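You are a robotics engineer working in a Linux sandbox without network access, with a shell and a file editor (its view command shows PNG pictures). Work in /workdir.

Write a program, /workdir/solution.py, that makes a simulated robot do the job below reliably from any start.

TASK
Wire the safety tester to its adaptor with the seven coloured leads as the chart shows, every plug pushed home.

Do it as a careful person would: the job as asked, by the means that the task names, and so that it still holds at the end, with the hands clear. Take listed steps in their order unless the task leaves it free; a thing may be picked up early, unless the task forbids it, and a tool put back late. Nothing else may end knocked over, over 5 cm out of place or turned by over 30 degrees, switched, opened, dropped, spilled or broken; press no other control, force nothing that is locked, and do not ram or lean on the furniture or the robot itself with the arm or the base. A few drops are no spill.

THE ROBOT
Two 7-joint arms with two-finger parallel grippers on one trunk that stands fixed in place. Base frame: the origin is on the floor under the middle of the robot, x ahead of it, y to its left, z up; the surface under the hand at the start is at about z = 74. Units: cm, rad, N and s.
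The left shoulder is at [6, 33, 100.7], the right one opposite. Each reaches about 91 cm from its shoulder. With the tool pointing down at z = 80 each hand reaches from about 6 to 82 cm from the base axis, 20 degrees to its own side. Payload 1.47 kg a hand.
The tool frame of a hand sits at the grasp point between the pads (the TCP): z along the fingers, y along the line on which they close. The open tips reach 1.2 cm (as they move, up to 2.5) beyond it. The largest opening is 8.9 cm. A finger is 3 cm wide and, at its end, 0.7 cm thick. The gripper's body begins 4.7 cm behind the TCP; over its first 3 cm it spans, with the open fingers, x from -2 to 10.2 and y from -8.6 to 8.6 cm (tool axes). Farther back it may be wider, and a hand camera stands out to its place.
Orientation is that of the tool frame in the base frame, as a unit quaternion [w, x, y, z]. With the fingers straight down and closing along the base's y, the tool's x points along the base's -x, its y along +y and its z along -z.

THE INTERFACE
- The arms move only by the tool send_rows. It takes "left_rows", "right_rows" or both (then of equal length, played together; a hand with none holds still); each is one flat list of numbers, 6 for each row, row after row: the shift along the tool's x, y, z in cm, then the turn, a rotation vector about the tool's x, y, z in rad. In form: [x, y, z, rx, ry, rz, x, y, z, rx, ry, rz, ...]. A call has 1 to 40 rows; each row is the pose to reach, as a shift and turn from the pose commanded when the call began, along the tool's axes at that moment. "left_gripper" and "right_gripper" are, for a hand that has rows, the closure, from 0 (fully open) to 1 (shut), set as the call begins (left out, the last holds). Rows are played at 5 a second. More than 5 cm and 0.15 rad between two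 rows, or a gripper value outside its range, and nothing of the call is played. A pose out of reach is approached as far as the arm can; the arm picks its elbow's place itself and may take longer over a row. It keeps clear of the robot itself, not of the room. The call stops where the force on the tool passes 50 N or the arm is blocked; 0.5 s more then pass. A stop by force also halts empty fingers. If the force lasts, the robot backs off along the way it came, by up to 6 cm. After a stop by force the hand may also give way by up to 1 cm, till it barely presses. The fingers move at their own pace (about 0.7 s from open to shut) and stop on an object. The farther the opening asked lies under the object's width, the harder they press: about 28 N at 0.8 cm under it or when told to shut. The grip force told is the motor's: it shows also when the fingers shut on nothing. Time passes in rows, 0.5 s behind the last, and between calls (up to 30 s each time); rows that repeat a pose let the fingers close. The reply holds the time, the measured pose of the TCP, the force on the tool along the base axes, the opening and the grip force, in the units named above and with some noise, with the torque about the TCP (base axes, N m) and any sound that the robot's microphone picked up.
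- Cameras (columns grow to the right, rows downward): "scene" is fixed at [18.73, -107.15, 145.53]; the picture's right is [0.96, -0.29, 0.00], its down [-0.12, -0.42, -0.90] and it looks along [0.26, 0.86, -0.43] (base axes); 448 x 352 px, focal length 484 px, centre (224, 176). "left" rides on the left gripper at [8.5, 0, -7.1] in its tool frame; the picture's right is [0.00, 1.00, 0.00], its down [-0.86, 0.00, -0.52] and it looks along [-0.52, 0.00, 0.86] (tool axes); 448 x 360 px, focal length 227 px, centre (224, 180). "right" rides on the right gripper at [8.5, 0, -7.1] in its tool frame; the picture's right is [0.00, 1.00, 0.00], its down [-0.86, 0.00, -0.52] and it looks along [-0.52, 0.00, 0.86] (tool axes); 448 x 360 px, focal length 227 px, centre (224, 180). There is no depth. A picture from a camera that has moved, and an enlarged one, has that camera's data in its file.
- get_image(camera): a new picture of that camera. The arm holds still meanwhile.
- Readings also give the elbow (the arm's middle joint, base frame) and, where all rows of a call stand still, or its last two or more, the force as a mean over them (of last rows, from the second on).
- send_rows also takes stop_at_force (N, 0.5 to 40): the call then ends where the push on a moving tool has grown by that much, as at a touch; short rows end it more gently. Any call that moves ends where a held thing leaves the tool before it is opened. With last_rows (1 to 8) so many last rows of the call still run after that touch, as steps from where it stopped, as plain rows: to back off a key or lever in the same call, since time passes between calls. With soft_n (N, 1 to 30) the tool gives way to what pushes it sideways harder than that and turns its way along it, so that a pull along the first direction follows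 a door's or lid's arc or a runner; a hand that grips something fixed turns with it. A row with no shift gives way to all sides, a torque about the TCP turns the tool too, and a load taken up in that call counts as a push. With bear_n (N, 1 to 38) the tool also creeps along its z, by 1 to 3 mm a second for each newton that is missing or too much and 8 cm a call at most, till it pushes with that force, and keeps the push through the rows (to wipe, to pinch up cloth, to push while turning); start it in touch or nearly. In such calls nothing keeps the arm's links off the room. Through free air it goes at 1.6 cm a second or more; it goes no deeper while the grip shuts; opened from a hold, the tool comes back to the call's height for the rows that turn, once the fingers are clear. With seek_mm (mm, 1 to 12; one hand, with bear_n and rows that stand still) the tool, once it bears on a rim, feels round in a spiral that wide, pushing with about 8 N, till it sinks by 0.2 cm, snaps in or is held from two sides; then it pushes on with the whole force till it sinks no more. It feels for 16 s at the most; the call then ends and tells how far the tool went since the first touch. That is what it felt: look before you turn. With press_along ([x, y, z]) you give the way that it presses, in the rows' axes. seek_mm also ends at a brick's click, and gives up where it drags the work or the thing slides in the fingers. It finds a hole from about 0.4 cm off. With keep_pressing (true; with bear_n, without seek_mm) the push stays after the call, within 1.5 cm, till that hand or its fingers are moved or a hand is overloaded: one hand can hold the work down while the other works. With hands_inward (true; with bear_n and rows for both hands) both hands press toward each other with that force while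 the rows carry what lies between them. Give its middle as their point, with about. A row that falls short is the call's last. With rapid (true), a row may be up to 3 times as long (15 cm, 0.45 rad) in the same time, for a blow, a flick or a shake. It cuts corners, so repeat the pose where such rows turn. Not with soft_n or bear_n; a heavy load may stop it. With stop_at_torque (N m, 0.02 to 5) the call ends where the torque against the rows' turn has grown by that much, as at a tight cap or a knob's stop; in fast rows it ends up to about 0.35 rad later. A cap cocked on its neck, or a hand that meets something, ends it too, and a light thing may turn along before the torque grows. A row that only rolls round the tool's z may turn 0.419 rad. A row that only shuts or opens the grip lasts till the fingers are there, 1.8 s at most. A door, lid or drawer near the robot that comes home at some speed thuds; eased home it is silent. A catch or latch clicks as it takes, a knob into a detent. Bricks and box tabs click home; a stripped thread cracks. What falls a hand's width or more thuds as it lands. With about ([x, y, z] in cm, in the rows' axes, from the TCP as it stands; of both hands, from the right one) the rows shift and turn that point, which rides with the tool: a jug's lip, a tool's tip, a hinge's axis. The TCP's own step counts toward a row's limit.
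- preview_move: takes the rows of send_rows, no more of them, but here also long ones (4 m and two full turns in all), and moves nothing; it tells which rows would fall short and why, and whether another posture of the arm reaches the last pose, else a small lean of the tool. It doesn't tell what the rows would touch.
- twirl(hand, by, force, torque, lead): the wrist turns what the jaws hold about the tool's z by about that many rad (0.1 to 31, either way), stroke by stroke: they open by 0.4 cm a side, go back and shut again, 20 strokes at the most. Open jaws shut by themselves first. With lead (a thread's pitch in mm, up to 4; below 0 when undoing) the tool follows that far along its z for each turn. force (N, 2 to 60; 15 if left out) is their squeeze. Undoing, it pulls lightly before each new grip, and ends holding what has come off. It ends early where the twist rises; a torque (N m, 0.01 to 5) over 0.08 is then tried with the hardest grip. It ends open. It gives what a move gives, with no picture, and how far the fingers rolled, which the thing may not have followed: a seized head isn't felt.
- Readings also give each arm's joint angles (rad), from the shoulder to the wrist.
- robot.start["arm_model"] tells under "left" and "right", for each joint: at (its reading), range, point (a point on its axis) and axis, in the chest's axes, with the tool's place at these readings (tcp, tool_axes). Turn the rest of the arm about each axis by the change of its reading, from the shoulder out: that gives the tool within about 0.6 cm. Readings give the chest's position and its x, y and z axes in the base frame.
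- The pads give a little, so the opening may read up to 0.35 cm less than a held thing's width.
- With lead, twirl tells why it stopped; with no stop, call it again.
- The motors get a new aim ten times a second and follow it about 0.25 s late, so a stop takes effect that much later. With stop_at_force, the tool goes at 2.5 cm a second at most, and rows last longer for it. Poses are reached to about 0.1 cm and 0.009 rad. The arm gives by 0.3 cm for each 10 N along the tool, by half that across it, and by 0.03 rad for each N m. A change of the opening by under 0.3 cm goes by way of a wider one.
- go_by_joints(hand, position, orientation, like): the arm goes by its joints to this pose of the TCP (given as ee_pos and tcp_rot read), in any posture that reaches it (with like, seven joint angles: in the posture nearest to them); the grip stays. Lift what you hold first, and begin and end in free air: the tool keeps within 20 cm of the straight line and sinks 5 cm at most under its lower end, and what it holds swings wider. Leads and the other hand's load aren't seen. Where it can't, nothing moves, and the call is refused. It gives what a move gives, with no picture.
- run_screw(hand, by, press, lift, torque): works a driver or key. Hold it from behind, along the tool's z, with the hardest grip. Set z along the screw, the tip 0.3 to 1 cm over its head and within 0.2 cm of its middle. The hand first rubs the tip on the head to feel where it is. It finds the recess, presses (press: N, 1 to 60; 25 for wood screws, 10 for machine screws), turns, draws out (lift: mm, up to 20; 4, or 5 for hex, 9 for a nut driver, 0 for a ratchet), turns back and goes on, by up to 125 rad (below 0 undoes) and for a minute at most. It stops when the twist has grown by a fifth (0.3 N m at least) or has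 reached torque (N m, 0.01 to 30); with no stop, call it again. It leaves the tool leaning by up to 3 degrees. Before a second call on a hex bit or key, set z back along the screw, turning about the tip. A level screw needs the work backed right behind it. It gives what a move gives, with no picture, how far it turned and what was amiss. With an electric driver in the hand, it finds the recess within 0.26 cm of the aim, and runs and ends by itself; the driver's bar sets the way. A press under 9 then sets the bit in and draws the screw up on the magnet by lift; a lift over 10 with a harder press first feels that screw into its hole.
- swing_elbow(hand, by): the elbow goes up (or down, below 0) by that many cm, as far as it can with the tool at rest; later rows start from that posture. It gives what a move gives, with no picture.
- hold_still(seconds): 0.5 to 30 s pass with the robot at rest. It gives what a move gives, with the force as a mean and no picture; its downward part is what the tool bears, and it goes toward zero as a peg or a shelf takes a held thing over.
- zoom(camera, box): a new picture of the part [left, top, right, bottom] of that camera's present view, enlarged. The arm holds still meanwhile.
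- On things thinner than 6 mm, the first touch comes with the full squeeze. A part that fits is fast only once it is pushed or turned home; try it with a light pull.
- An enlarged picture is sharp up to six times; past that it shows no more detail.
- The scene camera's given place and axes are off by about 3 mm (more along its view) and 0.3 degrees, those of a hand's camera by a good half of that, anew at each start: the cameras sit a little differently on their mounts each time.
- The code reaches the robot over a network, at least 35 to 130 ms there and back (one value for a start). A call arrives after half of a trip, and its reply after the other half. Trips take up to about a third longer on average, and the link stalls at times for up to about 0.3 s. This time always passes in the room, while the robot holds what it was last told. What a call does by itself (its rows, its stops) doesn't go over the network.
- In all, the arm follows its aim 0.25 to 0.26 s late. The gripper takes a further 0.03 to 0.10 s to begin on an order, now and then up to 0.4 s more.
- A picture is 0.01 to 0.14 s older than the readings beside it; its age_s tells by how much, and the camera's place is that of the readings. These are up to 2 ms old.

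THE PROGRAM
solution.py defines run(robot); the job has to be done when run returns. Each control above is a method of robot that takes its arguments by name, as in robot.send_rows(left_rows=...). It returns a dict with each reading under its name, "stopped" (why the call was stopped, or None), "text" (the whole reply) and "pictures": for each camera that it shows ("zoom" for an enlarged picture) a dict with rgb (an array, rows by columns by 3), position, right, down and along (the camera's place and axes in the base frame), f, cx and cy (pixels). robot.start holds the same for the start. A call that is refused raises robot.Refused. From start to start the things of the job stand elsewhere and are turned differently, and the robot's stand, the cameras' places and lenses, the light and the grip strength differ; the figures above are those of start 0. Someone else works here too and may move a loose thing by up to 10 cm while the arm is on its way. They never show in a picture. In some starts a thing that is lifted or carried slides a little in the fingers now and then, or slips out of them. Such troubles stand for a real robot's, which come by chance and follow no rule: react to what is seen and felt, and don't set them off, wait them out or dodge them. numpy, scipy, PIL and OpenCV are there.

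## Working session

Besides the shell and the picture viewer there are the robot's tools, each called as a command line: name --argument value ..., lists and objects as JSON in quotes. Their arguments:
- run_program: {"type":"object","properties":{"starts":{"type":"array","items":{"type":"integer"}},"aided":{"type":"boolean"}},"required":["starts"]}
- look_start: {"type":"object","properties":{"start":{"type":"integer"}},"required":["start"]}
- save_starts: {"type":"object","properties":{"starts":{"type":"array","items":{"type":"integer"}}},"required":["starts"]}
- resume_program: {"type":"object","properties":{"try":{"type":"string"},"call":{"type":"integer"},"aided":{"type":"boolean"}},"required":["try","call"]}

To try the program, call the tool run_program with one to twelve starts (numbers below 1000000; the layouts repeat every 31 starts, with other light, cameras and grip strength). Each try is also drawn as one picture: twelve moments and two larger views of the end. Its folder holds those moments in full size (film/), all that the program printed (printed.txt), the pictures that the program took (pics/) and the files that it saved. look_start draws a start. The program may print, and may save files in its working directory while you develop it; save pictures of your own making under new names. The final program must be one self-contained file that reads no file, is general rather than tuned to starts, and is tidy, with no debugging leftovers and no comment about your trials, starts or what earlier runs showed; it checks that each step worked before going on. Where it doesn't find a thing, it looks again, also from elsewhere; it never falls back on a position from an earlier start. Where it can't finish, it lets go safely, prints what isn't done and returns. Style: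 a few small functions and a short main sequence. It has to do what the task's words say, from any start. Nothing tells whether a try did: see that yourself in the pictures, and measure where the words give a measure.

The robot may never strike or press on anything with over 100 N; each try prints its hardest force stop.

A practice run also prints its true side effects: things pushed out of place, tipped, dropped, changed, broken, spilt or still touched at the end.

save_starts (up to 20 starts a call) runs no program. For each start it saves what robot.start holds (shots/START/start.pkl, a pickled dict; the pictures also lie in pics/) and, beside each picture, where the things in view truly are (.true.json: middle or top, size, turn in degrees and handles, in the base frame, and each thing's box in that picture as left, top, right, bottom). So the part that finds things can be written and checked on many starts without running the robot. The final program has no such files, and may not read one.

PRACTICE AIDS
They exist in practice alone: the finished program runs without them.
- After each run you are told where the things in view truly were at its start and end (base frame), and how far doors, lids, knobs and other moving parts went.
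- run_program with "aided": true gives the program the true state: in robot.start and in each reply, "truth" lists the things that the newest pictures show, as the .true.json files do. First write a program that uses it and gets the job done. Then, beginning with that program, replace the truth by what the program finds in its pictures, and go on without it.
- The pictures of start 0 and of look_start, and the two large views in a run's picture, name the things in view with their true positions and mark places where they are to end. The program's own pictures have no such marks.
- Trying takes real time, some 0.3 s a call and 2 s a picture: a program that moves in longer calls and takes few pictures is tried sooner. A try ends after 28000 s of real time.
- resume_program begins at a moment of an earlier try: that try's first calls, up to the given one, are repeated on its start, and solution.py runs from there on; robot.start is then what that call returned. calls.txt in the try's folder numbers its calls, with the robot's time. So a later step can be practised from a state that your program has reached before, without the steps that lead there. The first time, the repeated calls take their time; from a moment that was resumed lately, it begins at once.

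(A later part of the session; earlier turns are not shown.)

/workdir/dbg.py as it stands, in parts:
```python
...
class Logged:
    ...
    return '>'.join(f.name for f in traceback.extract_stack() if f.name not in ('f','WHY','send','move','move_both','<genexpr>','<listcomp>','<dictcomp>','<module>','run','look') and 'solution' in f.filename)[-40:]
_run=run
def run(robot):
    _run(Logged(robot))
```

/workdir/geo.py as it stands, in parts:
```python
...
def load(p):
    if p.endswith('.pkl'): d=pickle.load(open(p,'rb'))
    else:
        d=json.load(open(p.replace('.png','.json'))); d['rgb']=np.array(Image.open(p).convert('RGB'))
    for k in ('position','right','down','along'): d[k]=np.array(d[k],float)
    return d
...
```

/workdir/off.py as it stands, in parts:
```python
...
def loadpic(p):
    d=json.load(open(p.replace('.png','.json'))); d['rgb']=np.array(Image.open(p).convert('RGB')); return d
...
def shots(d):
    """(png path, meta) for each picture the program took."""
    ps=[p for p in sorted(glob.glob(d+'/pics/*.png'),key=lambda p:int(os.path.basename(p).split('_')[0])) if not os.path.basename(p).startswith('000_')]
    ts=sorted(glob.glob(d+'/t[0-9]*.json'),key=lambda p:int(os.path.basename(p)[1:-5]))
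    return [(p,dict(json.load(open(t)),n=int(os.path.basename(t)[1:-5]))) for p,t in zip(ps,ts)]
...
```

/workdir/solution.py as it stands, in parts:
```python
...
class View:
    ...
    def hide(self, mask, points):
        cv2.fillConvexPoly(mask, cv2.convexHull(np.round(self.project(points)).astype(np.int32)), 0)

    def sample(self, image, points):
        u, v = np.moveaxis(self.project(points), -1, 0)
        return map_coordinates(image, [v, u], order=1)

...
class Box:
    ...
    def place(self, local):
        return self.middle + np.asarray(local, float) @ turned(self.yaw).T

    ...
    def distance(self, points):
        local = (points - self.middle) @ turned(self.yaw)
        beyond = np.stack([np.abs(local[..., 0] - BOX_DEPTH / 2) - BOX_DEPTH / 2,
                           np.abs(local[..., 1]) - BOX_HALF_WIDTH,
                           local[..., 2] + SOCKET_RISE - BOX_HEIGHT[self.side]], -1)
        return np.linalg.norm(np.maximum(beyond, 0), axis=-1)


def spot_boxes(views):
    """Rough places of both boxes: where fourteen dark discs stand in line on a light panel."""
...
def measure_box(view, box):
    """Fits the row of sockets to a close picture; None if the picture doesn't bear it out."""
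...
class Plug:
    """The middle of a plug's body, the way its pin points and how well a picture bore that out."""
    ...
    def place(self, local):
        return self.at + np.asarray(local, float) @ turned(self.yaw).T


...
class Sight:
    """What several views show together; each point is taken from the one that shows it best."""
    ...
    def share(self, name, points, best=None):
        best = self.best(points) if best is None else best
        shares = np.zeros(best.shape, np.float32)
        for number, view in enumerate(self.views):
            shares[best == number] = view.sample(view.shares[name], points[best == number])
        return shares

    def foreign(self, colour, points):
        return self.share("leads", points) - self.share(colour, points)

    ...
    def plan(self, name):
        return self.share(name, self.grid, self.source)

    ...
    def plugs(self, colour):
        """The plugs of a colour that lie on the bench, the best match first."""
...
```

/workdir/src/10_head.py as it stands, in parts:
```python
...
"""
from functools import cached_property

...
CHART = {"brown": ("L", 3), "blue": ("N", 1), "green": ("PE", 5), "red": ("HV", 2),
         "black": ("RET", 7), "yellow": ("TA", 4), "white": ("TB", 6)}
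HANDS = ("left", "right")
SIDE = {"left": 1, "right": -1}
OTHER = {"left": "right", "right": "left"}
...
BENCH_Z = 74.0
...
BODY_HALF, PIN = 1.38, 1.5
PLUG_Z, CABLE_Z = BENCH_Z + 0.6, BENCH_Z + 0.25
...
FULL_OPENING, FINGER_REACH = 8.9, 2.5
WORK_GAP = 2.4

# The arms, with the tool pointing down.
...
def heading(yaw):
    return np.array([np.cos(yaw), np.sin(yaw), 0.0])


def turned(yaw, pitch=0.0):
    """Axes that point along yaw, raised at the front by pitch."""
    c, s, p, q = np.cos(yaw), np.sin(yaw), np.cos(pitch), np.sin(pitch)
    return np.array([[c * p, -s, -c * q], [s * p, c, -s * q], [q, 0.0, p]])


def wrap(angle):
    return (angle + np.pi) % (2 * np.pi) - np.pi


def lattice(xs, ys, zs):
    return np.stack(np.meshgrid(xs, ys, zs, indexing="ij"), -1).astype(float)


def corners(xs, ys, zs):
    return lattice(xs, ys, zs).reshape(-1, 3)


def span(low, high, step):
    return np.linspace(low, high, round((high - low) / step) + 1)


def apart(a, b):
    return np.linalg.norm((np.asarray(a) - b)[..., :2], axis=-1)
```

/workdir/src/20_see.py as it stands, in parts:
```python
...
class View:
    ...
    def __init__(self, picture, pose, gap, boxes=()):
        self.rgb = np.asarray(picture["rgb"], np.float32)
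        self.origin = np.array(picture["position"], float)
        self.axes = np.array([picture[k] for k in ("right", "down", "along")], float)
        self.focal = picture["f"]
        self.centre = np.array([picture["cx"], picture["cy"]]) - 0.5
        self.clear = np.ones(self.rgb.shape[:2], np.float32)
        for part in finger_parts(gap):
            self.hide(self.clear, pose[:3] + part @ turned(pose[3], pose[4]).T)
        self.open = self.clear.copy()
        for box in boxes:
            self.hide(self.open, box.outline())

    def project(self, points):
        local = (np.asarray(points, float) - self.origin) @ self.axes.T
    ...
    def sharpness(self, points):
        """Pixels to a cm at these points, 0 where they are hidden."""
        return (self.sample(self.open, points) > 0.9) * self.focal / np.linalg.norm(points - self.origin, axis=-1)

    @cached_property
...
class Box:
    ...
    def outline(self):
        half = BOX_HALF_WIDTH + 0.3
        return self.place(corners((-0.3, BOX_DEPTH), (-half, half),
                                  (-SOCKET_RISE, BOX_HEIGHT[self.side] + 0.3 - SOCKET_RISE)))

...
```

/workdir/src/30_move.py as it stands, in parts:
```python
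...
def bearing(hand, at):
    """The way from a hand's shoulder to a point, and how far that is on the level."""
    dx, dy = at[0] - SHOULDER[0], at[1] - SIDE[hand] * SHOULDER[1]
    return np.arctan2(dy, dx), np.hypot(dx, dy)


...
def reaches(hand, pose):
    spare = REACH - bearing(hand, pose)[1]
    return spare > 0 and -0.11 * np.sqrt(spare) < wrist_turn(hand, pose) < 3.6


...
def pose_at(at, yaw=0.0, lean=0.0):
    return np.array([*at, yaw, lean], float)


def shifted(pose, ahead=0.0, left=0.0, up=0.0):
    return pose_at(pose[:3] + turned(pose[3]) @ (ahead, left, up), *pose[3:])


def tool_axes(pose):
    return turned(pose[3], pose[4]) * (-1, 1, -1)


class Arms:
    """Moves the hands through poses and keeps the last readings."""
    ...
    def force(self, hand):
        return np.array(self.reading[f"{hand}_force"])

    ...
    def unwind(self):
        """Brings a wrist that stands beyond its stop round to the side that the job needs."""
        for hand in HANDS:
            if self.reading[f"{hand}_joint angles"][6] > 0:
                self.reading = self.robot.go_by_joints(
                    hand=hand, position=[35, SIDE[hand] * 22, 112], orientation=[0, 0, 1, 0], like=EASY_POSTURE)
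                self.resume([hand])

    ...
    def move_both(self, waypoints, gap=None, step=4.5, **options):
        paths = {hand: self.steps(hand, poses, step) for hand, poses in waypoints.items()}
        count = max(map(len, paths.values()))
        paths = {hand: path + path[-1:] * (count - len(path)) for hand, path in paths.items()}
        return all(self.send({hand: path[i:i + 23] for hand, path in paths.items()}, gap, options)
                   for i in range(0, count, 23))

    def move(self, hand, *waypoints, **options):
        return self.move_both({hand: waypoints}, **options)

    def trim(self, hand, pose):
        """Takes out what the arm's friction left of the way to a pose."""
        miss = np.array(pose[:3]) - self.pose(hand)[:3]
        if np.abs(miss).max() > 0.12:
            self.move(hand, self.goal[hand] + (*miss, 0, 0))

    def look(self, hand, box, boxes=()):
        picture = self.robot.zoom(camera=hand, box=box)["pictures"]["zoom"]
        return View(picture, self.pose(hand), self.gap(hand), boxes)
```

View /workdir/tmp/a.png

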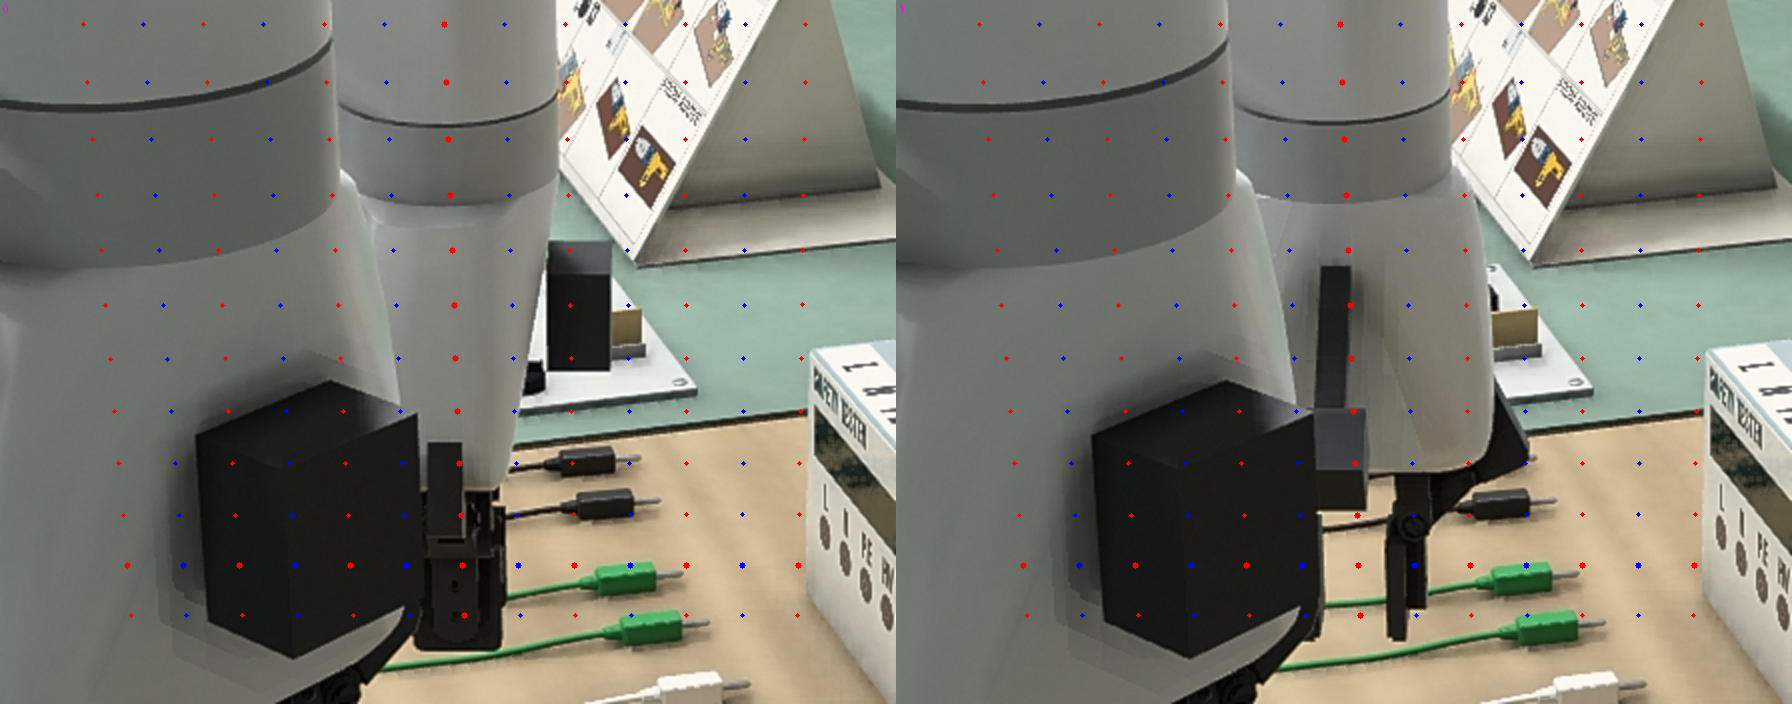

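```bash
cd /workdir; python3 - <<'E'
s=open('src/10_head.py').read()
s=s.replace('''WORK_GAP = 2.4
''','''WORK_GAP, RELEASE_GAP = 2.4, 2.0
GRIP_BACK = 1.3
PICK_Z = BENCH_Z + FINGER_REACH + 0.4
PINCH_Z = BENCH_Z + FINGER_REACH + 0.05
CARRY_Z, HOVER_Z, CLEAR_Z = BENCH_Z + 10.5, BENCH_Z + 12.5, BENCH_Z + 17

# How far apart a lead's plugs may be before one drags the other, and the length of its cable.
SLACK, CABLE = 39.0, 43.0
''').replace("from functools import cached_property","from collections import Counter\nfrom functools import cached_property")
open('src/10_head.py','w').write(s)
E
cat > src/40_plan.py <<'E'


# ---------------------------------------------------------------- planning

GRIPPER_SHAPE = np.vstack([corners((-1.6, 1.6), (-2.7, 2.7), (-2.5, 0)),
                           corners((-1, 1), (-6.5, -4.5, 4.5, 6.5), (4.2,)),
                           corners((-3, 0, 2.3), span(-5.2, 5.2, 2.6), (4.5, 8)),
                           corners((-10.3, -7, 3.5, 5.7), (-2, 0, 2), (7.6,)), corners((-10.3, -7), (-1.5, 1.5), (4.7,))])


def fits(hand, pose, boxes):
    """Whether a hand gets to a pose without touching a box."""
    shape = pose[:3] + GRIPPER_SHAPE @ turned(pose[3]).T
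    return reaches(hand, pose) and min(box.distance(shape).min() for box in boxes.values()) > 0.5


def hands_for(pose, boxes):
    return sorted((hand for hand in HANDS if fits(hand, pose, boxes)), key=lambda hand: bearing(hand, pose)[1])


def grip_on(plug):
    """The pose that holds a plug by the rear of its body, with the fingertips over lying cables."""
    return pose_at(plug.place((-GRIP_BACK, 0, PICK_Z - PLUG_Z)), plug.yaw)


def covered(sight, plug):
    """The share of a plug's top that other cables hide."""
    top = np.vstack([corners(span(-1.1, 1.1, 0.1), (-0.25, 0, 0.25), 0.55), corners(span(-2.8, -1.8, 0.05), 0, 0.1)])
    return sight.foreign(plug.colour, plug.place(top)).mean()


def clutter(sight, colour, pose):
    """The share of the bench between and under the fingers that other leads take."""
    window = corners(span(-1.8, 1.8, 0.15), span(-2, 2, 0.15), CABLE_Z - pose[2])
    return sight.foreign(colour, pose[:3] + window @ turned(pose[3]).T).mean()


def crowded(pose, plugs):
    """Whether a fingertip would come down on one of these plugs."""
    points = [plug.place((along, 0, 0)) for plug in plugs for along in (-1.3, 0, 1.3, 2.4)]
    local = np.abs((np.reshape(points, (-1, 3)) - pose[:3]) @ turned(pose[3]))
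    return ((local[:, 0] < 2.0) & (local[:, 1] < 2.45)).any()


def follow(sight, plug, length=24):
    """Points a cm apart on the cable that leaves a plug, each with the way back to the plug."""
    at, yaw, turns = plug.place((-2.3, 0, CABLE_Z - PLUG_Z)), plug.yaw, span(-0.6, 0.6, 0.06)
    for _ in range(length):
        rays = at - np.array([np.outer(span(0.4, 2.4, 0.2), heading(yaw + turn)) for turn in turns])
        evidence = sight.share(plug.colour, rays).mean(1) - 0.2 * turns ** 2
        if evidence.max() < 0.1:
            return
        yaw += turns[evidence.argmax()]
        at = at - heading(yaw)
        yield at, yaw


def drape(boxes, colour):
    """The line that a lead's cable takes once both its plugs are in."""
    first, last = (boxes[side].socket(colour) - (3.5, 0, 0) for side in SIDE)
    back = np.array([0.59 * np.sqrt(CABLE ** 2 - apart(first, last) ** 2), 0, 0])
    t = span(0, 1, 0.02)[:, None]
    return first + (last - first) * t * t * (3 - 2 * t) - 3 * back * t * (1 - t)


def resting_place(sight, boxes, hand, colour, side, other_end, holding):
    """Where to lay a plug: on bare bench, on the way to its socket and within its cable's slack.

    holding turns a plug's place into the hand's pose; the result is that pose.
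    """
    socket, other_socket = boxes[side].socket(colour), boxes[OTHER[side]].socket(colour)
    taken = sight.plan("leads") - sight.plan(colour) + (1 - sight.bench)
    taken = cv2.blur(taken.astype(np.float32), (25, 17), borderType=cv2.BORDER_CONSTANT)
    edge = 1 - cv2.erode(sight.bench, np.ones((31, 31)), borderValue=0)
    x, y = sight.grid[..., 0], sight.grid[..., 1]
    lane = max(SIDE[side] * other_socket[1] + 2, SIDE[side] * other_end[1] + 4)
    cost = (40 * taken + 20 * edge + 0.1 * np.abs(x - socket[0] + 23) + np.maximum(x - socket[0] + 14, 0)
            + 0.06 * np.abs(y - socket[1]) + 0.4 * np.maximum(apart(sight.grid, other_end) - SLACK + 2, 0)
            + 2 * np.maximum(lane - SIDE[side] * y, 0))
    takers = hands_for(seat_pose(boxes, colour, side, -3), boxes)
    for at in sight.grid[::4, ::4].reshape(-1, 3)[np.argsort(cost[::4, ::4], axis=None)]:
        for yaw in SIDE[side] * np.array([0.4, 0.2, 0, -0.3]):
            plug = Plug(colour, at, yaw)
            if fits(hand, holding(plug), boxes) and any(reaches(taker, grip_on(plug)) for taker in takers):
                return holding(plug)
    return None


def seat_pose(boxes, colour, side, ahead=0.0):
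    """The pose that holds a plug when it is home, or that far ahead of there."""
    box = boxes[side]
    return shifted(grip_on(Plug(colour, box.socket(colour), box.yaw)), ahead - BODY_HALF)
E
cat > src/50_job.py <<'E'


# ---------------------------------------------------------------- the job

SURVEY_ZOOMS = ([30, 45, 230, 205], [218, 45, 418, 205])
HOVER_ZOOM, GRIP_ZOOM, SOCKET_ZOOM = [112, 60, 336, 240], [149, 170, 299, 290], [140, 105, 308, 240]


def locate_boxes(arms):
    """Spots both boxes from afar, then measures each with the camera of the hand on its side."""
    for x, spread, lean in ((44, 15, 0.45), (38, 20, 0.5), (50, 16, 0.55)):
        arms.move_both({hand: [(x, SIDE[hand] * spread, CLEAR_Z + 3, 0, lean)] for hand in HANDS}, gap=WORK_GAP)
        boxes = spot_boxes([arms.look(hand, [0, 0, 448, 360]) for hand in HANDS])
        for hand in HANDS if boxes else ():
            arms.approach(hand, pose_at(boxes[hand].middle + (-16, 0, 11.5), 0, 0.65))
            boxes[hand] = measure_box(arms.look(hand, SOCKET_ZOOM), boxes[hand])
        if boxes and all(boxes.values()):
            return boxes
    return None


class Wiring:
    """The state of the job and the steps that advance it."""

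    def __init__(self, arms, boxes):
        self.arms, self.boxes = arms, boxes
        self.home, self.misses, self.current = set(), Counter(), None

    def open_sides(self, colour):
        return [side for side in SIDE if (colour, side) not in self.home]

    def survey(self, ahead=0.0, spread=21.0):
        x, y, _ = (self.boxes["left"].middle + self.boxes["right"].middle) / 2
        watch = {hand: (x - 29 + ahead, y + SIDE[hand] * spread, BENCH_Z + 36) for hand in HANDS}
        self.arms.move_both({hand: [self.arms.raised(hand), easy_pose(hand, watch[hand], 0.2)] for hand in HANDS},
                            gap=WORK_GAP)
        views = [self.arms.look(hand, zoom, self.boxes.values()) for hand in HANDS for zoom in SURVEY_ZOOMS]
        return Sight(views, (x - 42, y - 56), (x + 16, y + 48))

    def inspect(self, hand, pose, zoom):
        view = self.arms.look(hand, zoom, self.boxes.values())
        return Sight([view], pose[:2] - 12, pose[:2] + 12)

    def hover(self, hand, pose):
        """Looks at the bench from just above a grip."""
        above = [pose_at((*pose[:2], z), pose[3]) for z in (CLEAR_Z, HOVER_Z)]
        self.arms.approach(hand, *above)
        return self.inspect(hand, pose, HOVER_ZOOM)

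    def next_lead(self, sight, loose):
        """The lead that is begun, else one that lies on top and whose cable will bury no plug."""
        def cost(colour):
            others = [plug for other in loose if other != colour for plug in loose[other]]
            buried = sum(apart(drape(self.boxes, colour), plug.place((-0.7, 0, 0))).min() < 2.5 for plug in others)
            awkward = sum(covered(sight, plug) > 0.06 or crowded(grip_on(plug), others) for plug in loose[colour])
            way = apart(loose[colour][0].at, drape(self.boxes, colour).mean(0))
            return 3 * awkward + 2 * buried + 0.1 * way + 2 * self.misses[colour] - 9 * (colour == self.current)

        return min((colour for colour in loose if len(loose[colour]) == len(self.open_sides(colour))),
                   key=cost, default=None)

    def advance(self, sight, colour, plugs):
        """Moves one plug of a lead: home if it can go there now, else to a better place."""
        ends = dict(zip(self.open_sides(colour), sorted(plugs, key=lambda plug: -plug.at[1])))
        sockets = {side: self.boxes[side].socket(colour) for side in SIDE}
        places = {side: ends[side].at if side in ends else sockets[side] for side in SIDE}

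        def ready(side):
            way = sockets[side] - places[OTHER[side]]
            return SIDE[side] * way[1] > -2 and apart(way, 0) < SLACK

        side = max(ends, key=lambda side: (ready(side), apart(places[side], sockets[side])))
        plug, other_end = ends[side], places[OTHER[side]]
        takers = hands_for(seat_pose(self.boxes, colour, side, -3), self.boxes) if ready(side) else []
        hands = sorted(hands_for(grip_on(plug), self.boxes), key=lambda hand: (takers + [hand]).index(hand))
        NOTE('advance', colour, side, plug.at, '%.2f' % plug.yaw, 'ready', ready(side), hands, takers, dict(self.misses))
        if not hands or self.misses[colour] % 3 == 2:
            return self.draw_out(sight, plug, side, other_end)
        hand = hands[0]
        close = self.hover(hand, grip_on(plug))
        plug = min(close.plugs(colour), key=lambda seen: apart(seen.at, ends[side].at), default=None)
        if plug is None or apart(plug.at, ends[side].at) > 2.5 or abs(wrap(plug.yaw - ends[side].yaw)) > 0.5:
            NOTE('moved', plug and (plug.at, plug.yaw))
            return False
        others = [seen for name in CHART for seen in close.plugs(name) if apart(seen.at, plug.at) > 0.5]
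        NOTE('close', plug.at, '%.2f m%.2f covered %.3f clutter %.3f' % (plug.yaw, plug.match, covered(close, plug), clutter(close, colour, grip_on(plug))), crowded(grip_on(plug), others))
        if covered(close, plug) > 0.06 or crowded(grip_on(plug), others):
            return self.draw_out(sight, plug, side, other_end)
        if not self.take(hand, plug):
            return False
        if hand in takers and self.plug_in(hand, colour, side):
            return True
        rest = resting_place(sight, self.boxes, hand, colour, side, other_end, grip_on)
        return self.lay_down(hand, rest) and hand not in takers

    def close_on(self, hand, pose, low, high):
        """Comes down on a pose and shuts the fingers; whether they hold something of that width."""
        arms = self.arms
        arms.move(hand, shifted(pose, up=4), shifted(pose, up=1.5), pose, step=3)
        if arms.force(hand)[2] < 12:
            arms.trim(hand, pose)
            arms.move(hand, arms.goal[hand], gap=0)
        return low < arms.gap(hand) < high

    def take(self, hand, plug):
        """Grips a plug and slides it back from under anything that lies on its pin."""
        grip = grip_on(plug)
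        if self.close_on(hand, grip, 1.0, 1.35):
            close = self.inspect(hand, grip, GRIP_ZOOM)
            own = close.share(plug.colour, plug.place(corners(span(-1, 1, 0.1), 0, 0.55))).mean()
            NOTE('held own %.2f covered %.3f' % (own, covered(close, plug)))
            if own > 0.5 and covered(close, plug) < 0.06:
                return self.arms.move(hand, shifted(grip, -2, up=0.6), shifted(grip, -3, up=3), step=2)
        return self.let_go(hand, WORK_GAP) and False

    def carry(self, hand, goal):
        """Takes what a hand holds over to a pose, well in front of the boxes; whether it still holds it."""
        here, lane = self.arms.goal[hand], self.boxes["left"].middle[0] - 10
        return self.arms.approach(hand, pose_at((*here[:2], CARRY_Z), here[3]),
                                  pose_at((min(here[0], lane), here[1], CARRY_Z), here[3]),
                                  pose_at((min(goal[0], lane), goal[1], CARRY_Z), goal[3]),
                                  shifted(goal, up=1.5), goal, step=3.5) and self.arms.gap(hand) > 0.1

    def let_go(self, hand, gap):
        here = self.arms.goal[hand]
        return self.arms.move(hand, here, shifted(here, up=2), self.arms.raised(hand), gap=gap)

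    def lay_down(self, hand, pose):
        arrived = pose is not None and self.arms.gap(hand) > 0.1 and self.carry(hand, shifted(pose, up=0.2))
        return self.let_go(hand, WORK_GAP) and arrived

    def plug_in(self, hand, colour, side):
        """Feels the held plug into its socket and pushes until it snaps; else backs off with it."""
        arms, box = self.arms, self.boxes[side]
        ready = seat_pose(self.boxes, colour, side, -PIN - 0.8)
        if not self.carry(hand, ready) or arms.gap(hand) < 1.0:
            return False
        arms.trim(hand, ready)
        arms.look(hand, [168, 215, 280, 305])
        arms.move(hand, *[arms.goal[hand]] * 3, bear_n=17, seek_mm=7, press_along=[-1, 0, 0])
        NOTE('seek', colour, side, (arms.pose(hand) - seat_pose(self.boxes, colour, side))[:4], 'snap' in arms.reading["text"])
        if "snap" not in arms.reading["text"]:
            arms.look(hand, [168, 215, 280, 305])
            arms.move(hand, shifted(ready, -1), step=1.5)
            return False
        box.middle[1] += 0.7 * (arms.pose(hand)[1] - seat_pose(self.boxes, colour, side)[1])
        self.home.add((colour, side))
        self.let_go(hand, RELEASE_GAP)
        return True

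    def draw_out(self, sight, plug, side, other_end):
        """Pulls a plug that can't be gripped into the open by a free stretch of its cable."""
        arms, colour, options = self.arms, plug.colour, []
        for length, (at, yaw) in enumerate(follow(sight, plug), 3):
            for flip in (0, np.pi):
                pose = pose_at((*at[:2], PINCH_Z), yaw + flip)
                cost = (60 * clutter(sight, colour, pose) + 0.3 * flip
                        + 0.15 * abs(length - 4 - 4 * (self.misses[colour] % 4)))
                options += [(cost, hand, tuple(pose), length, flip) for hand in hands_for(pose, self.boxes)[:1]]
        if not options:
            return False
        _, hand, pose, length, flip = min(options)
        NOTE('draw_out', colour, min(options), len(options))
        pose = np.array(pose)
        close, offsets = self.hover(hand, pose), span(-2, 2, 0.1)
        lines = pose[:3] + lattice(span(-1, 1, 0.2), offsets, CABLE_Z - PINCH_Z)[:, :, 0] @ turned(pose[3]).T
        evidence = close.share(colour, lines).mean(0)
        pose = shifted(pose, left=offsets[(evidence - 0.05 * np.abs(offsets)).argmax()])
        NOTE('cable evidence %.2f clutter %.3f' % (evidence.max(), clutter(close, colour, pose)), pose)
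        if evidence.max() < 0.3 or not self.close_on(hand, pose, 0.05, 0.55):
            return self.let_go(hand, WORK_GAP) and False
        rest = resting_place(sight, self.boxes, hand, colour, side, other_end, lambda plug: pose_at(
            plug.place((-min(length, 8), 0, PICK_Z - PLUG_Z)), plug.yaw + flip))
        back = shifted(pose, -8 * np.cos(flip), up=3)
        if reaches(hand, back):
            arms.move(hand, back, step=1, stop_at_force=6)
        return self.lay_down(hand, rest)


def run(robot):
    arms = Arms(robot)
    arms.unwind()
    job = Wiring(arms, locate_boxes(arms))
    for _ in range(MAX_STEPS):
        sight = job.survey()
        loose = {colour: sight.plugs(colour)[:len(job.open_sides(colour))] for colour in CHART if job.open_sides(colour)}
        if not loose:
            break
        NOTE('loose', {c: [(tuple(np.round(p.at[:2], 1).tolist()), round(float(p.yaw), 1), round(float(p.match), 2)) for p in ps] for c, ps in loose.items()})
        job.current = job.next_lead(sight, loose)
        if job.current is None:
            break
        if job.advance(sight, job.current, loose[job.current]):
            job.misses[job.current] = 0
        else:
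            job.misses[job.current] += 1
    print('home', len(job.home), 'missing', [(c, s) for c in CHART for s in job.open_sides(c)])
MAX_STEPS = 34
E
python3 - <<'E'
s=open('/workdir/src/30_move.py').read()
s=s.replace('''def tool_axes(pose):''','''def easy_pose(hand, at, lean=0.0):
    """A pose at a point that faces ahead, or outward where the wrist's stop asks for it."""
    return pose_at(at, SIDE[hand] * max(SIDE[hand] * bearing(hand, at)[0] - 0.1, 0), lean)


def tool_axes(pose):''')
s=s.replace('''    def trim(self''','''    def approach(self, hand, *waypoints, **options):
        """Moves one hand while the other makes room for it."""
        other = OTHER[hand]
        aside, paths = self.goal[other].copy(), {hand: waypoints}
        room = max(SIDE[other] * pose[1] for pose in waypoints) + 30
        if SIDE[other] * aside[1] < room:
            paths[other] = [easy_pose(other, (aside[0], SIDE[other] * room, aside[2]), aside[4])]
        return self.move_both(paths, **options)

    def raised(self, hand):
        return shifted(self.goal[hand], up=max(CLEAR_Z - self.goal[hand][2], 0))

    def trim(self''')
open('/workdir/src/30_move.py','w').write(s)
s=open('/workdir/dbg.py').read()
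s=s.replace("_run=run\ndef run(robot):\n    _run(Logged(robot))","""_run=run
def NOTE(*a):
    LOG.log.write('   # '+' '.join(str(x) for x in a)+'\\n'); LOG.log.flush()
def run(robot):
    global LOG
    LOG=Logged(robot); _run(LOG)""")
open('/workdir/dbg.py','w').write(s)
E
cat > build.sh <<'E'
cd /workdir; cat src/[0-9]*.py dbg.py > solution.py; python3 -c "import solution"
E
sh build.sh
cat > fake.py <<'E'
"""Dry run: a fake robot that replays saved pictures, to catch coding errors."""
import sys,numpy as np,pickle,off
import solution as S
from scipy.spatial.transform import Rotation as R
d=sys.argv[1]; sh=off.shots(d)
class Fake:
    class Refused(Exception): pass
    def __init__(s):
        s.start=pickle.load(open('shots/0/start.pkl','rb')); s.r=dict(s.start); s.r['pictures']={}; s.k=0
    def send_rows(s,**k):
        r=dict(s.r); r['text']='heard: snap' if 'seek_mm' in k else ''
        for h in S.HANDS:
            if h+'_rows' in k:
                rows=np.reshape(k[h+'_rows'],(-1,6)); assert len(rows)<=40
                p=np.vstack([np.zeros(6),rows]); assert np.linalg.norm(np.diff(p[:,:3],axis=0),axis=1).max()<5.001
                assert (R.from_rotvec(p[:-1,3:]).inv()*R.from_rotvec(p[1:,3:])).magnitude().max()<.15
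                q=r[h+'_tcp_rot']; Q=R.from_quat([*q[1:],q[0]]); r[h+'_ee_pos']=np.round(r[h+'_ee_pos']+Q.apply(rows[-1,:3]),2).tolist()
                q=(Q*R.from_rotvec(rows[-1,3:])).as_quat(); r[h+'_tcp_rot']=[q[3],*q[:3]]
                if h+'_gripper' in k: r[h+'_finger_gap']=max(8.9*(1-k[h+'_gripper']),float(sys.argv[2]))
        s.r=r; return r
    def zoom(s,camera,box):
        # warp the saved survey pictures onto the new camera through the bench plane
        import cv2
        s.k+=1
        if s.k<=4: return {'pictures':{'zoom':off.loadpic(sh[s.k-1][0])}}
        q=s.r[camera+'_tcp_rot']; Q=R.from_quat([*q[1:],q[0]]); z=448/(box[2]-box[0])
        pic=dict(position=s.r[camera+'_ee_pos']+Q.apply([8.5,0,-7.1]),right=Q.apply([0,1,0]),down=Q.apply([-.8557,0,-.5175]),along=Q.apply([-.5175,0,.8557]),f=227.3*z,cx=(224-box[0])*z,cy=(180-box[1])*z)
        u,v=np.meshgrid(np.arange(448),np.arange(360)); ray=pic['along']+((u-pic['cx'])/pic['f'])[...,None]*pic['right']+((v-pic['cy'])/pic['f'])[...,None]*pic['down']
        P=pic['position']+ray*((74.6-pic['position'][2])/ray[...,2])[...,None]; im=np.zeros((360,448,3))
        for i in (4,7):
            w=off.view(sh[i][0]); ok=w.sample(w.clear,P)>.99
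            im[ok]=np.stack([w.sample(w.rgb[...,c],P) for c in range(3)],-1)[ok]
        return {'pictures':{'zoom':dict(pic,rgb=im)}}
import os; os.makedirs('tmp/fake',exist_ok=True); f=Fake(); sh=[(os.path.abspath(p),m) for p,m in sh]; os.chdir('tmp/fake'); S.MAX_STEPS=int(sys.argv[3]); S.run(f)
E
time python3 fake.py runs/008_start21 1.2 5; grep "#" tmp/fake/log.txt | cut -c1-330;  python3 fake.py runs/008_start25 .3 4; grep "#" tmp/fake/log.txt | grep -v loose| cut -c1-330
```

```text
home 5 missing [('brown', 'left'), ('brown', 'right'), ('blue', 'left'), ('blue', 'right'), ('green', 'left'), ('green', 'right'), ('black', 'left'), ('black', 'right'), ('white', 'left')]
   # loose {'brown': [((54.5, -7.0), 0.6, 0.86), ((51.7, -2.7), 0.6, 0.36)], 'blue': [((52.1, -37.4), -0.1, 0.84), ((51.8, -42.6), -0.1, 0.82)], 'green': [((52.2, 19.2), 0.1, 0.9), ((52.6, 13.9), 0.1, 0.87)], 'red': [((49.9, -23.7), 0.4, 0.87), ((51.8, -28.4), 0.2, 0.85)], 'black': [((43.3, 21.8), 0.1, 0.86), ((42.8, 27.0), 0.1,
   # advance yellow left [ 50.33 -12.08  74.6 ] -0.31 ready True ['left', 'right'] ['left', 'right'] {}
   # close [ 50.33 -12.12  74.6 ] -0.29 m0.94 covered 0.000 clutter 0.155 False
   # held own 0.99 covered 0.000
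   # seek yellow left [-2.31  0.01 -0.    0.  ] True
   # loose {'brown': [((54.5, -7.0), 0.6, 0.86), ((51.7, -2.7), 0.6, 0.36)], 'blue': [((52.1, -37.4), -0.1, 0.84), ((51.8, -42.7), -0.1, 0.83)], 'green': [((52.2, 19.2), 0.1, 0.9), ((52.6, 13.9), 0.1, 0.87)], 'red': [((49.9, -23.7), 0.4, 0.87), ((51.8, -28.4), 0.2, 0.85)], 'black': [((43.3, 21.8), 0.1, 0.86), ((42.8, 27.0), 0.1,
   # advance yellow right [ 48.98 -16.47  74.6 ] -0.43 ready True ['right', 'left'] ['right', 'left'] {'yellow': 0}
   # close [ 49.04 -16.53  74.6 ] -0.39 m0.91 covered 0.000 clutter 0.072 False
   # held own 0.97 covered 0.007
   # seek yellow right [-2.3  0.  -0.  -0. ] True
   # loose {'brown': [((54.6, -7.0), 0.6, 0.86), ((51.7, -2.7), 0.6, 0.36)], 'blue': [((52.1, -37.4), -0.1, 0.84), ((51.8, -42.7), -0.1, 0.83)], 'green': [((52.2, 19.2), 0.1, 0.9), ((52.6, 13.9), 0.1, 0.87)], 'red': [((49.9, -23.7), 0.4, 0.87), ((51.8, -28.4), 0.2, 0.85)], 'black': [((43.3, 21.8), 0.1, 0.86), ((42.8, 27.0), 0.1,
   # advance red left [ 49.88 -23.69  74.6 ] 0.35 ready True ['right'] ['left', 'right'] {'yellow': 0}
   # close [ 49.86 -23.73  74.6 ] 0.33 m0.93 covered 0.002 clutter 0.123 False
   # held own 0.99 covered 0.025
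   # seek red left [-2.31  0.   -0.    0.  ] True
   # loose {'brown': [((54.6, -7.0), 0.6, 0.86), ((51.7, -2.7), 0.6, 0.35)], 'blue': [((52.1, -37.4), -0.1, 0.84), ((51.8, -42.7), -0.1, 0.83)], 'green': [((52.2, 19.2), 0.1, 0.9), ((52.6, 13.9), 0.1, 0.87)], 'red': [((49.9, -23.7), 0.4, 0.87)], 'black': [((43.3, 21.7), 0.1, 0.85), ((42.8, 27.0), 0.1, 0.81)], 'white': [((54.6, 7
   # advance red right [ 49.88 -23.68  74.6 ] 0.35 ready True ['right'] ['right', 'left'] {'yellow': 0, 'red': 0}
   # close [ 49.86 -23.73  74.6 ] 0.33 m0.93 covered 0.003 clutter 0.122 False
   # held own 0.99 covered 0.025
   # seek red right [-2.31  0.01 -0.    0.  ] True
   # loose {'brown': [((54.5, -7.0), 0.6, 0.86), ((51.7, -2.7), 0.6, 0.36)], 'blue': [((52.1, -37.4), -0.1, 0.84), ((51.8, -42.7), -0.1, 0.83)], 'green': [((52.3, 19.2), 0.1, 0.88), ((52.6, 13.9), 0.1, 0.87)], 'black': [((43.3, 21.7), 0.1, 0.85), ((42.8, 27.0), 0.1, 0.81)], 'white': [((54.6, 7.6), -0.3, 0.76), ((53.3, 3.3), -0.0
   # advance white right [53.27  3.32 74.6 ] -0.04 ready True ['right', 'left'] ['right'] {'yellow': 0, 'red': 0}
   # close [53.4   3.25 74.6 ] -0.04 m0.66 covered 0.000 clutter 0.059 False
   # held own 0.90 covered 0.002
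   # seek white right [-2.3  0.  -0.   0. ] True
home 0 missing [('brown', 'left'), ('brown', 'right'), ('blue', 'left'), ('blue', 'right'), ('green', 'left'), ('green', 'right'), ('red', 'left'), ('red', 'right'), ('black', 'left'), ('black', 'right'), ('yellow', 'left'), ('yellow', 'right'), ('white', 'left'), ('white', 'right')]
   # advance brown left [51.99  5.34 74.6 ] 0.39 ready True ['left', 'right'] ['left'] {}
   # close [51.84  5.2  74.6 ] 0.33 m0.80 covered 0.038 clutter 0.096 False
   # advance brown left [51.99  5.34 74.6 ] 0.39 ready True ['left', 'right'] ['left'] {'brown': 1}
   # close [51.84  5.2  74.6 ] 0.33 m0.80 covered 0.038 clutter 0.096 False
   # advance brown left [51.99  5.34 74.6 ] 0.39 ready True ['left', 'right'] ['left'] {'brown': 2}
   # draw_out brown (np.float32(1.755238), 'left', (np.float64(34.26153231576521), np.float64(0.9649181454539866), np.float64(76.55), np.float64(0.1526990816987242), np.float64(0.0)), 18, 0) 18
   # cable evidence 0.81 clutter 0.032 [34.29  0.77 76.55  0.15  0.  ]
   # advance brown left [51.99  5.34 74.6 ] 0.39 ready True ['left', 'right'] ['left'] {'brown': 0}
   # close [51.84  5.2  74.6 ] 0.33 m0.80 covered 0.038 clutter 0.096 False
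real	0m10.077s
user	0m9.841s
sys	0m0.420s
```

```bash
cd /workdir; python3 - <<'E'
s=open('src/20_see.py').read()
s=s.replace('''        """Pixels to a cm at these points, 0 where they are hidden."""
        return (self.sample(self.open, points) > 0.9) * self.focal / np.linalg.norm(points - self.origin, axis=-1)
''','''        """Pixels to a cm at these points; less near the rim of the free part, 0 beyond it."""
        return np.minimum(self.focal / np.linalg.norm(points - self.origin, axis=-1), self.sample(self.inset, points) / 3)
''').replace('''            self.hide(self.open, box.outline())
''','''            self.hide(self.open, box.outline())
        self.inset = cv2.distanceTransform(np.pad(self.open, 1).astype(np.uint8), cv2.DIST_L2, 3)[1:-1, 1:-1]
''')
open('src/20_see.py','w').write(s)
E
sh build.sh; python3 fake.py runs/008_start21 1.2 1; grep "#" tmp/fake/log.txt | cut -c1-630
```

```text
home 1 missing [('brown', 'left'), ('brown', 'right'), ('blue', 'left'), ('blue', 'right'), ('green', 'left'), ('green', 'right'), ('red', 'left'), ('red', 'right'), ('black', 'left'), ('black', 'right'), ('yellow', 'right'), ('white', 'left'), ('white', 'right')]
   # loose {'brown': [((51.7, -2.7), 0.6, 0.36)], 'blue': [((52.1, -37.4), -0.1, 0.84), ((51.8, -42.6), -0.1, 0.82)], 'green': [((52.2, 19.2), 0.1, 0.9), ((52.6, 13.9), 0.1, 0.87)], 'red': [((49.9, -23.7), 0.4, 0.87), ((51.8, -28.4), 0.2, 0.85)], 'black': [((43.3, 21.8), 0.1, 0.86), ((42.8, 27.0), 0.1, 0.82)], 'yellow': [((49.0, -16.5), -0.4, 0.87), ((50.3, -12.1), -0.3, 0.86)], 'white': [((54.6, 7.6), -0.3, 0.76), ((53.4, 3.2), -0.1, 0.4)]}
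   # advance yellow left [ 50.33 -12.08  74.6 ] -0.31 ready True ['left', 'right'] ['left', 'right'] {}
   # close [ 50.33 -12.12  74.6 ] -0.29 m0.94 covered 0.000 clutter 0.155 False
   # held own 0.99 covered 0.000
   # seek yellow left [-2.31  0.01 -0.    0.  ] True
```

run_program --starts '[0,21,13]' --aided true

```text
start 0: the program ran to its end; ended at 469 s after 430 calls; force stops 0; side effects: none; picture: runs/010_start0/film.png
truly, at the start (base frame, cm): brown test lead middle [41.2, 4.0, 74.2]; brown test plug middle [54.1, 8.4, 74.6], turned -82.0 degrees; brown test plug middle [54.8, 3.3, 74.6], turned -82.0 degrees; blue test lead middle [59.7, -20.0, 74.2]; blue test plug middle [71.6, -26.5, 74.6], turned -130.0 degrees; blue test plug middle [68.3, -30.5, 74.6], turned -130.0 degrees; green test lead middle [43.6, 29.0, 74.2]; green test plug middle [57.1, 30.9, 74.6], turned -93.0 degrees; green test plug middle [56.8, 25.7, 74.6], turned -93.0 degrees; red test lead middle [45.6, -15.2, 74.4]; red test plug middle [58.8, -11.8, 74.6], turned -79.0 degrees; red test plug middle [59.0, -16.8, 74.6], turned -90.0 degrees; black test lead middle [45.3, 42.9, 74.2]; black test plug middle [58.8, 44.3, 74.6], turned -95.0 degrees; black test plug middle [58.4, 39.1, 74.6], turned -95.0 degrees; yellow test lead middle [42.8, -9.2, 74.3]
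truly, at the end (base frame, cm): brown test lead middle [41.2, 3.9, 74.2]; brown test plug middle [54.1, 8.4, 74.6], turned -82.0 degrees; brown test plug middle [54.8, 3.3, 74.6], turned -82.0 degrees; blue test lead middle [58.6, -19.5, 74.2]; blue test plug middle [69.9, -25.2, 74.6], turned -129.0 degrees; blue test plug middle [68.2, -30.4, 74.6], turned -130.0 degrees; green test lead middle [43.6, 29.0, 74.2]; green test plug middle [57.1, 30.9, 74.6], turned -93.0 degrees; green test plug middle [56.8, 25.7, 74.6], turned -93.0 degrees; red test lead middle [39.9, -6.6, 74.3]; red test plug middle [52.4, -7.0, 74.6], turned -117.0 degrees; red test plug middle [52.3, -15.2, 74.6], turned -117.0 degrees; black test lead middle [45.3, 42.9, 74.2]; black test plug middle [58.8, 44.3, 74.6], turned -95.0 degrees; black test plug middle [58.4, 39.1, 74.6], turned -95.0 degrees; yellow test lead middle [51.1, 1.1, 76.1]
home 2 missing [('brown', 'left'), ('brown', 'right'), ('blue', 'left'), ('blue', 'right'), ('green', 'left'), ('green', 'right'), ('red', 'left'), ('red', 'right'), ('black', 'left'), ('black', 'right'), ('white', 'left'), ('white', 'right')]

start 21: the program ran to its end; ended at 430 s after 416 calls; force stops 0; side effects: none; picture: runs/010_start21/film.png
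truly, at the start (base frame, cm): brown test lead middle [42.1, -12.5, 74.3]; brown test plug middle [51.6, -2.8, 74.6], turned -57.0 degrees; brown test plug middle [54.6, -7.0, 74.6], turned -55.0 degrees; blue test lead middle [38.9, -38.1, 74.4]; blue test plug middle [52.3, -37.3, 74.6], turned -95.0 degrees; blue test plug middle [52.0, -42.6, 74.6], turned -95.0 degrees; green test lead middle [39.2, 14.8, 74.3]; green test plug middle [52.2, 19.3, 74.6], turned -82.0 degrees; green test plug middle [52.7, 14.0, 74.6], turned -81.0 degrees; red test lead middle [38.3, -30.3, 74.2]; red test plug middle [50.0, -23.7, 74.6], turned -70.0 degrees; red test plug middle [51.9, -28.4, 74.6], turned -80.0 degrees; black test lead middle [29.8, 23.1, 74.2]; black test plug middle [42.9, 27.0, 74.6], turned -85.0 degrees; black test plug middle [43.4, 21.8, 74.6], turned -85.0 degrees; yellow test lead middle [37.8, -8.9, 74.3]
truly, at the end (base frame, cm): brown test lead middle [40.8, -8.6, 74.3]; brown test plug middle [52.9, -0.4, 74.6], turned -80.0 degrees; brown test plug middle [53.5, -7.5, 74.6], turned -59.0 degrees; blue test lead middle [38.9, -38.1, 74.4]; blue test plug middle [52.3, -37.3, 74.6], turned -95.0 degrees; blue test plug middle [52.0, -42.6, 74.6], turned -95.0 degrees; green test lead middle [42.1, 8.0, 74.4]; green test plug middle [52.1, 19.2, 74.6], turned -62.0 degrees; green test plug middle [52.4, 13.5, 74.6], turned -40.0 degrees; red test lead middle [38.3, -30.3, 74.2]; red test plug middle [50.0, -23.7, 74.6], turned -70.0 degrees; red test plug middle [51.9, -28.4, 74.6], turned -80.0 degrees; black test lead middle [29.8, 23.1, 74.2]; black test plug middle [42.9, 27.0, 74.6], turned -85.0 degrees; black test plug middle [43.4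, 21.8, 74.6], turned -85.0 degrees; yellow test lead middle [46.2, -8.0, 75.8]
home 2 missing [('brown', 'left'), ('brown', 'right'), ('blue', 'left'), ('blue', 'right'), ('green', 'left'), ('green', 'right'), ('red', 'left'), ('red', 'right'), ('black', 'left'), ('black', 'right'), ('white', 'left'), ('white', 'right')]

start 13: the program ran to its end; ended at 607 s after 457 calls; force stops 0; side effects: none; picture: runs/010_start13/film.png
truly, at the start (base frame, cm): brown test lead middle [42.7, 5.6, 74.2]; brown test plug middle [55.7, 4.7, 74.6], turned -104.0 degrees; brown test plug middle [55.5, -0.6, 74.6], turned -110.0 degrees; blue test lead middle [52.1, -37.0, 74.2]; blue test plug middle [65.3, -33.6, 74.6], turned -87.0 degrees; blue test plug middle [65.6, -38.8, 74.6], turned -87.0 degrees; green test lead middle [61.8, 25.9, 74.4]; green test plug middle [70.8, 36.6, 74.6], turned -69.0 degrees; green test plug middle [72.7, 31.7, 74.6], turned -69.0 degrees; red test lead middle [41.5, -12.5, 74.3]; red test plug middle [54.4, -17.4, 74.6], turned -120.0 degrees; red test plug middle [51.4, -21.5, 74.6], turned -124.0 degrees; black test lead middle [50.8, 37.5, 74.2]; black test plug middle [63.7, 33.2, 74.6], turned -120.0 degrees; black test plug middle [61.2, 28.6, 74.6], turned -120.0 degrees; yellow test lead middle [39.7, -10.5, 74.4]
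truly, at the end (base frame, cm): brown test lead middle [58.6, 3.9, 76.5]; brown test plug middle [68.6, 20.4, 78.5], turned -89.0 degrees; brown test plug middle [68.6, -9.2, 78.5], turned 90.0 degrees; blue test lead middle [56.5, 7.1, 76.7]; blue test plug middle [68.6, 17.6, 78.5], turned -90.0 degrees; blue test plug middle [68.6, -3.6, 78.5], turned -91.0 degrees; green test lead middle [58.7, -0.7, 77.7]; green test plug middle [68.6, 14.8, 78.5], turned -90.0 degrees; green test plug middle [68.6, -14.8, 78.5], turned -175.0 degrees; red test lead middle [57.2, -0.5, 77.6]; red test plug middle [68.6, 12.0, 78.5], turned -110.0 degrees; red test plug middle [68.5, -6.4, 78.5], turned -89.0 degrees; black test lead middle [57.8, -4.5, 76.5]; black test plug middle [68.6, 9.2, 78.5], turned -90.0 degrees; black test plug middle [68.6, -20.4, 78.5], turned -90.0 degrees; yellow test lead middle [59.2, -2.0, 76.7]
home 13 missing [('white', 'left')]
```

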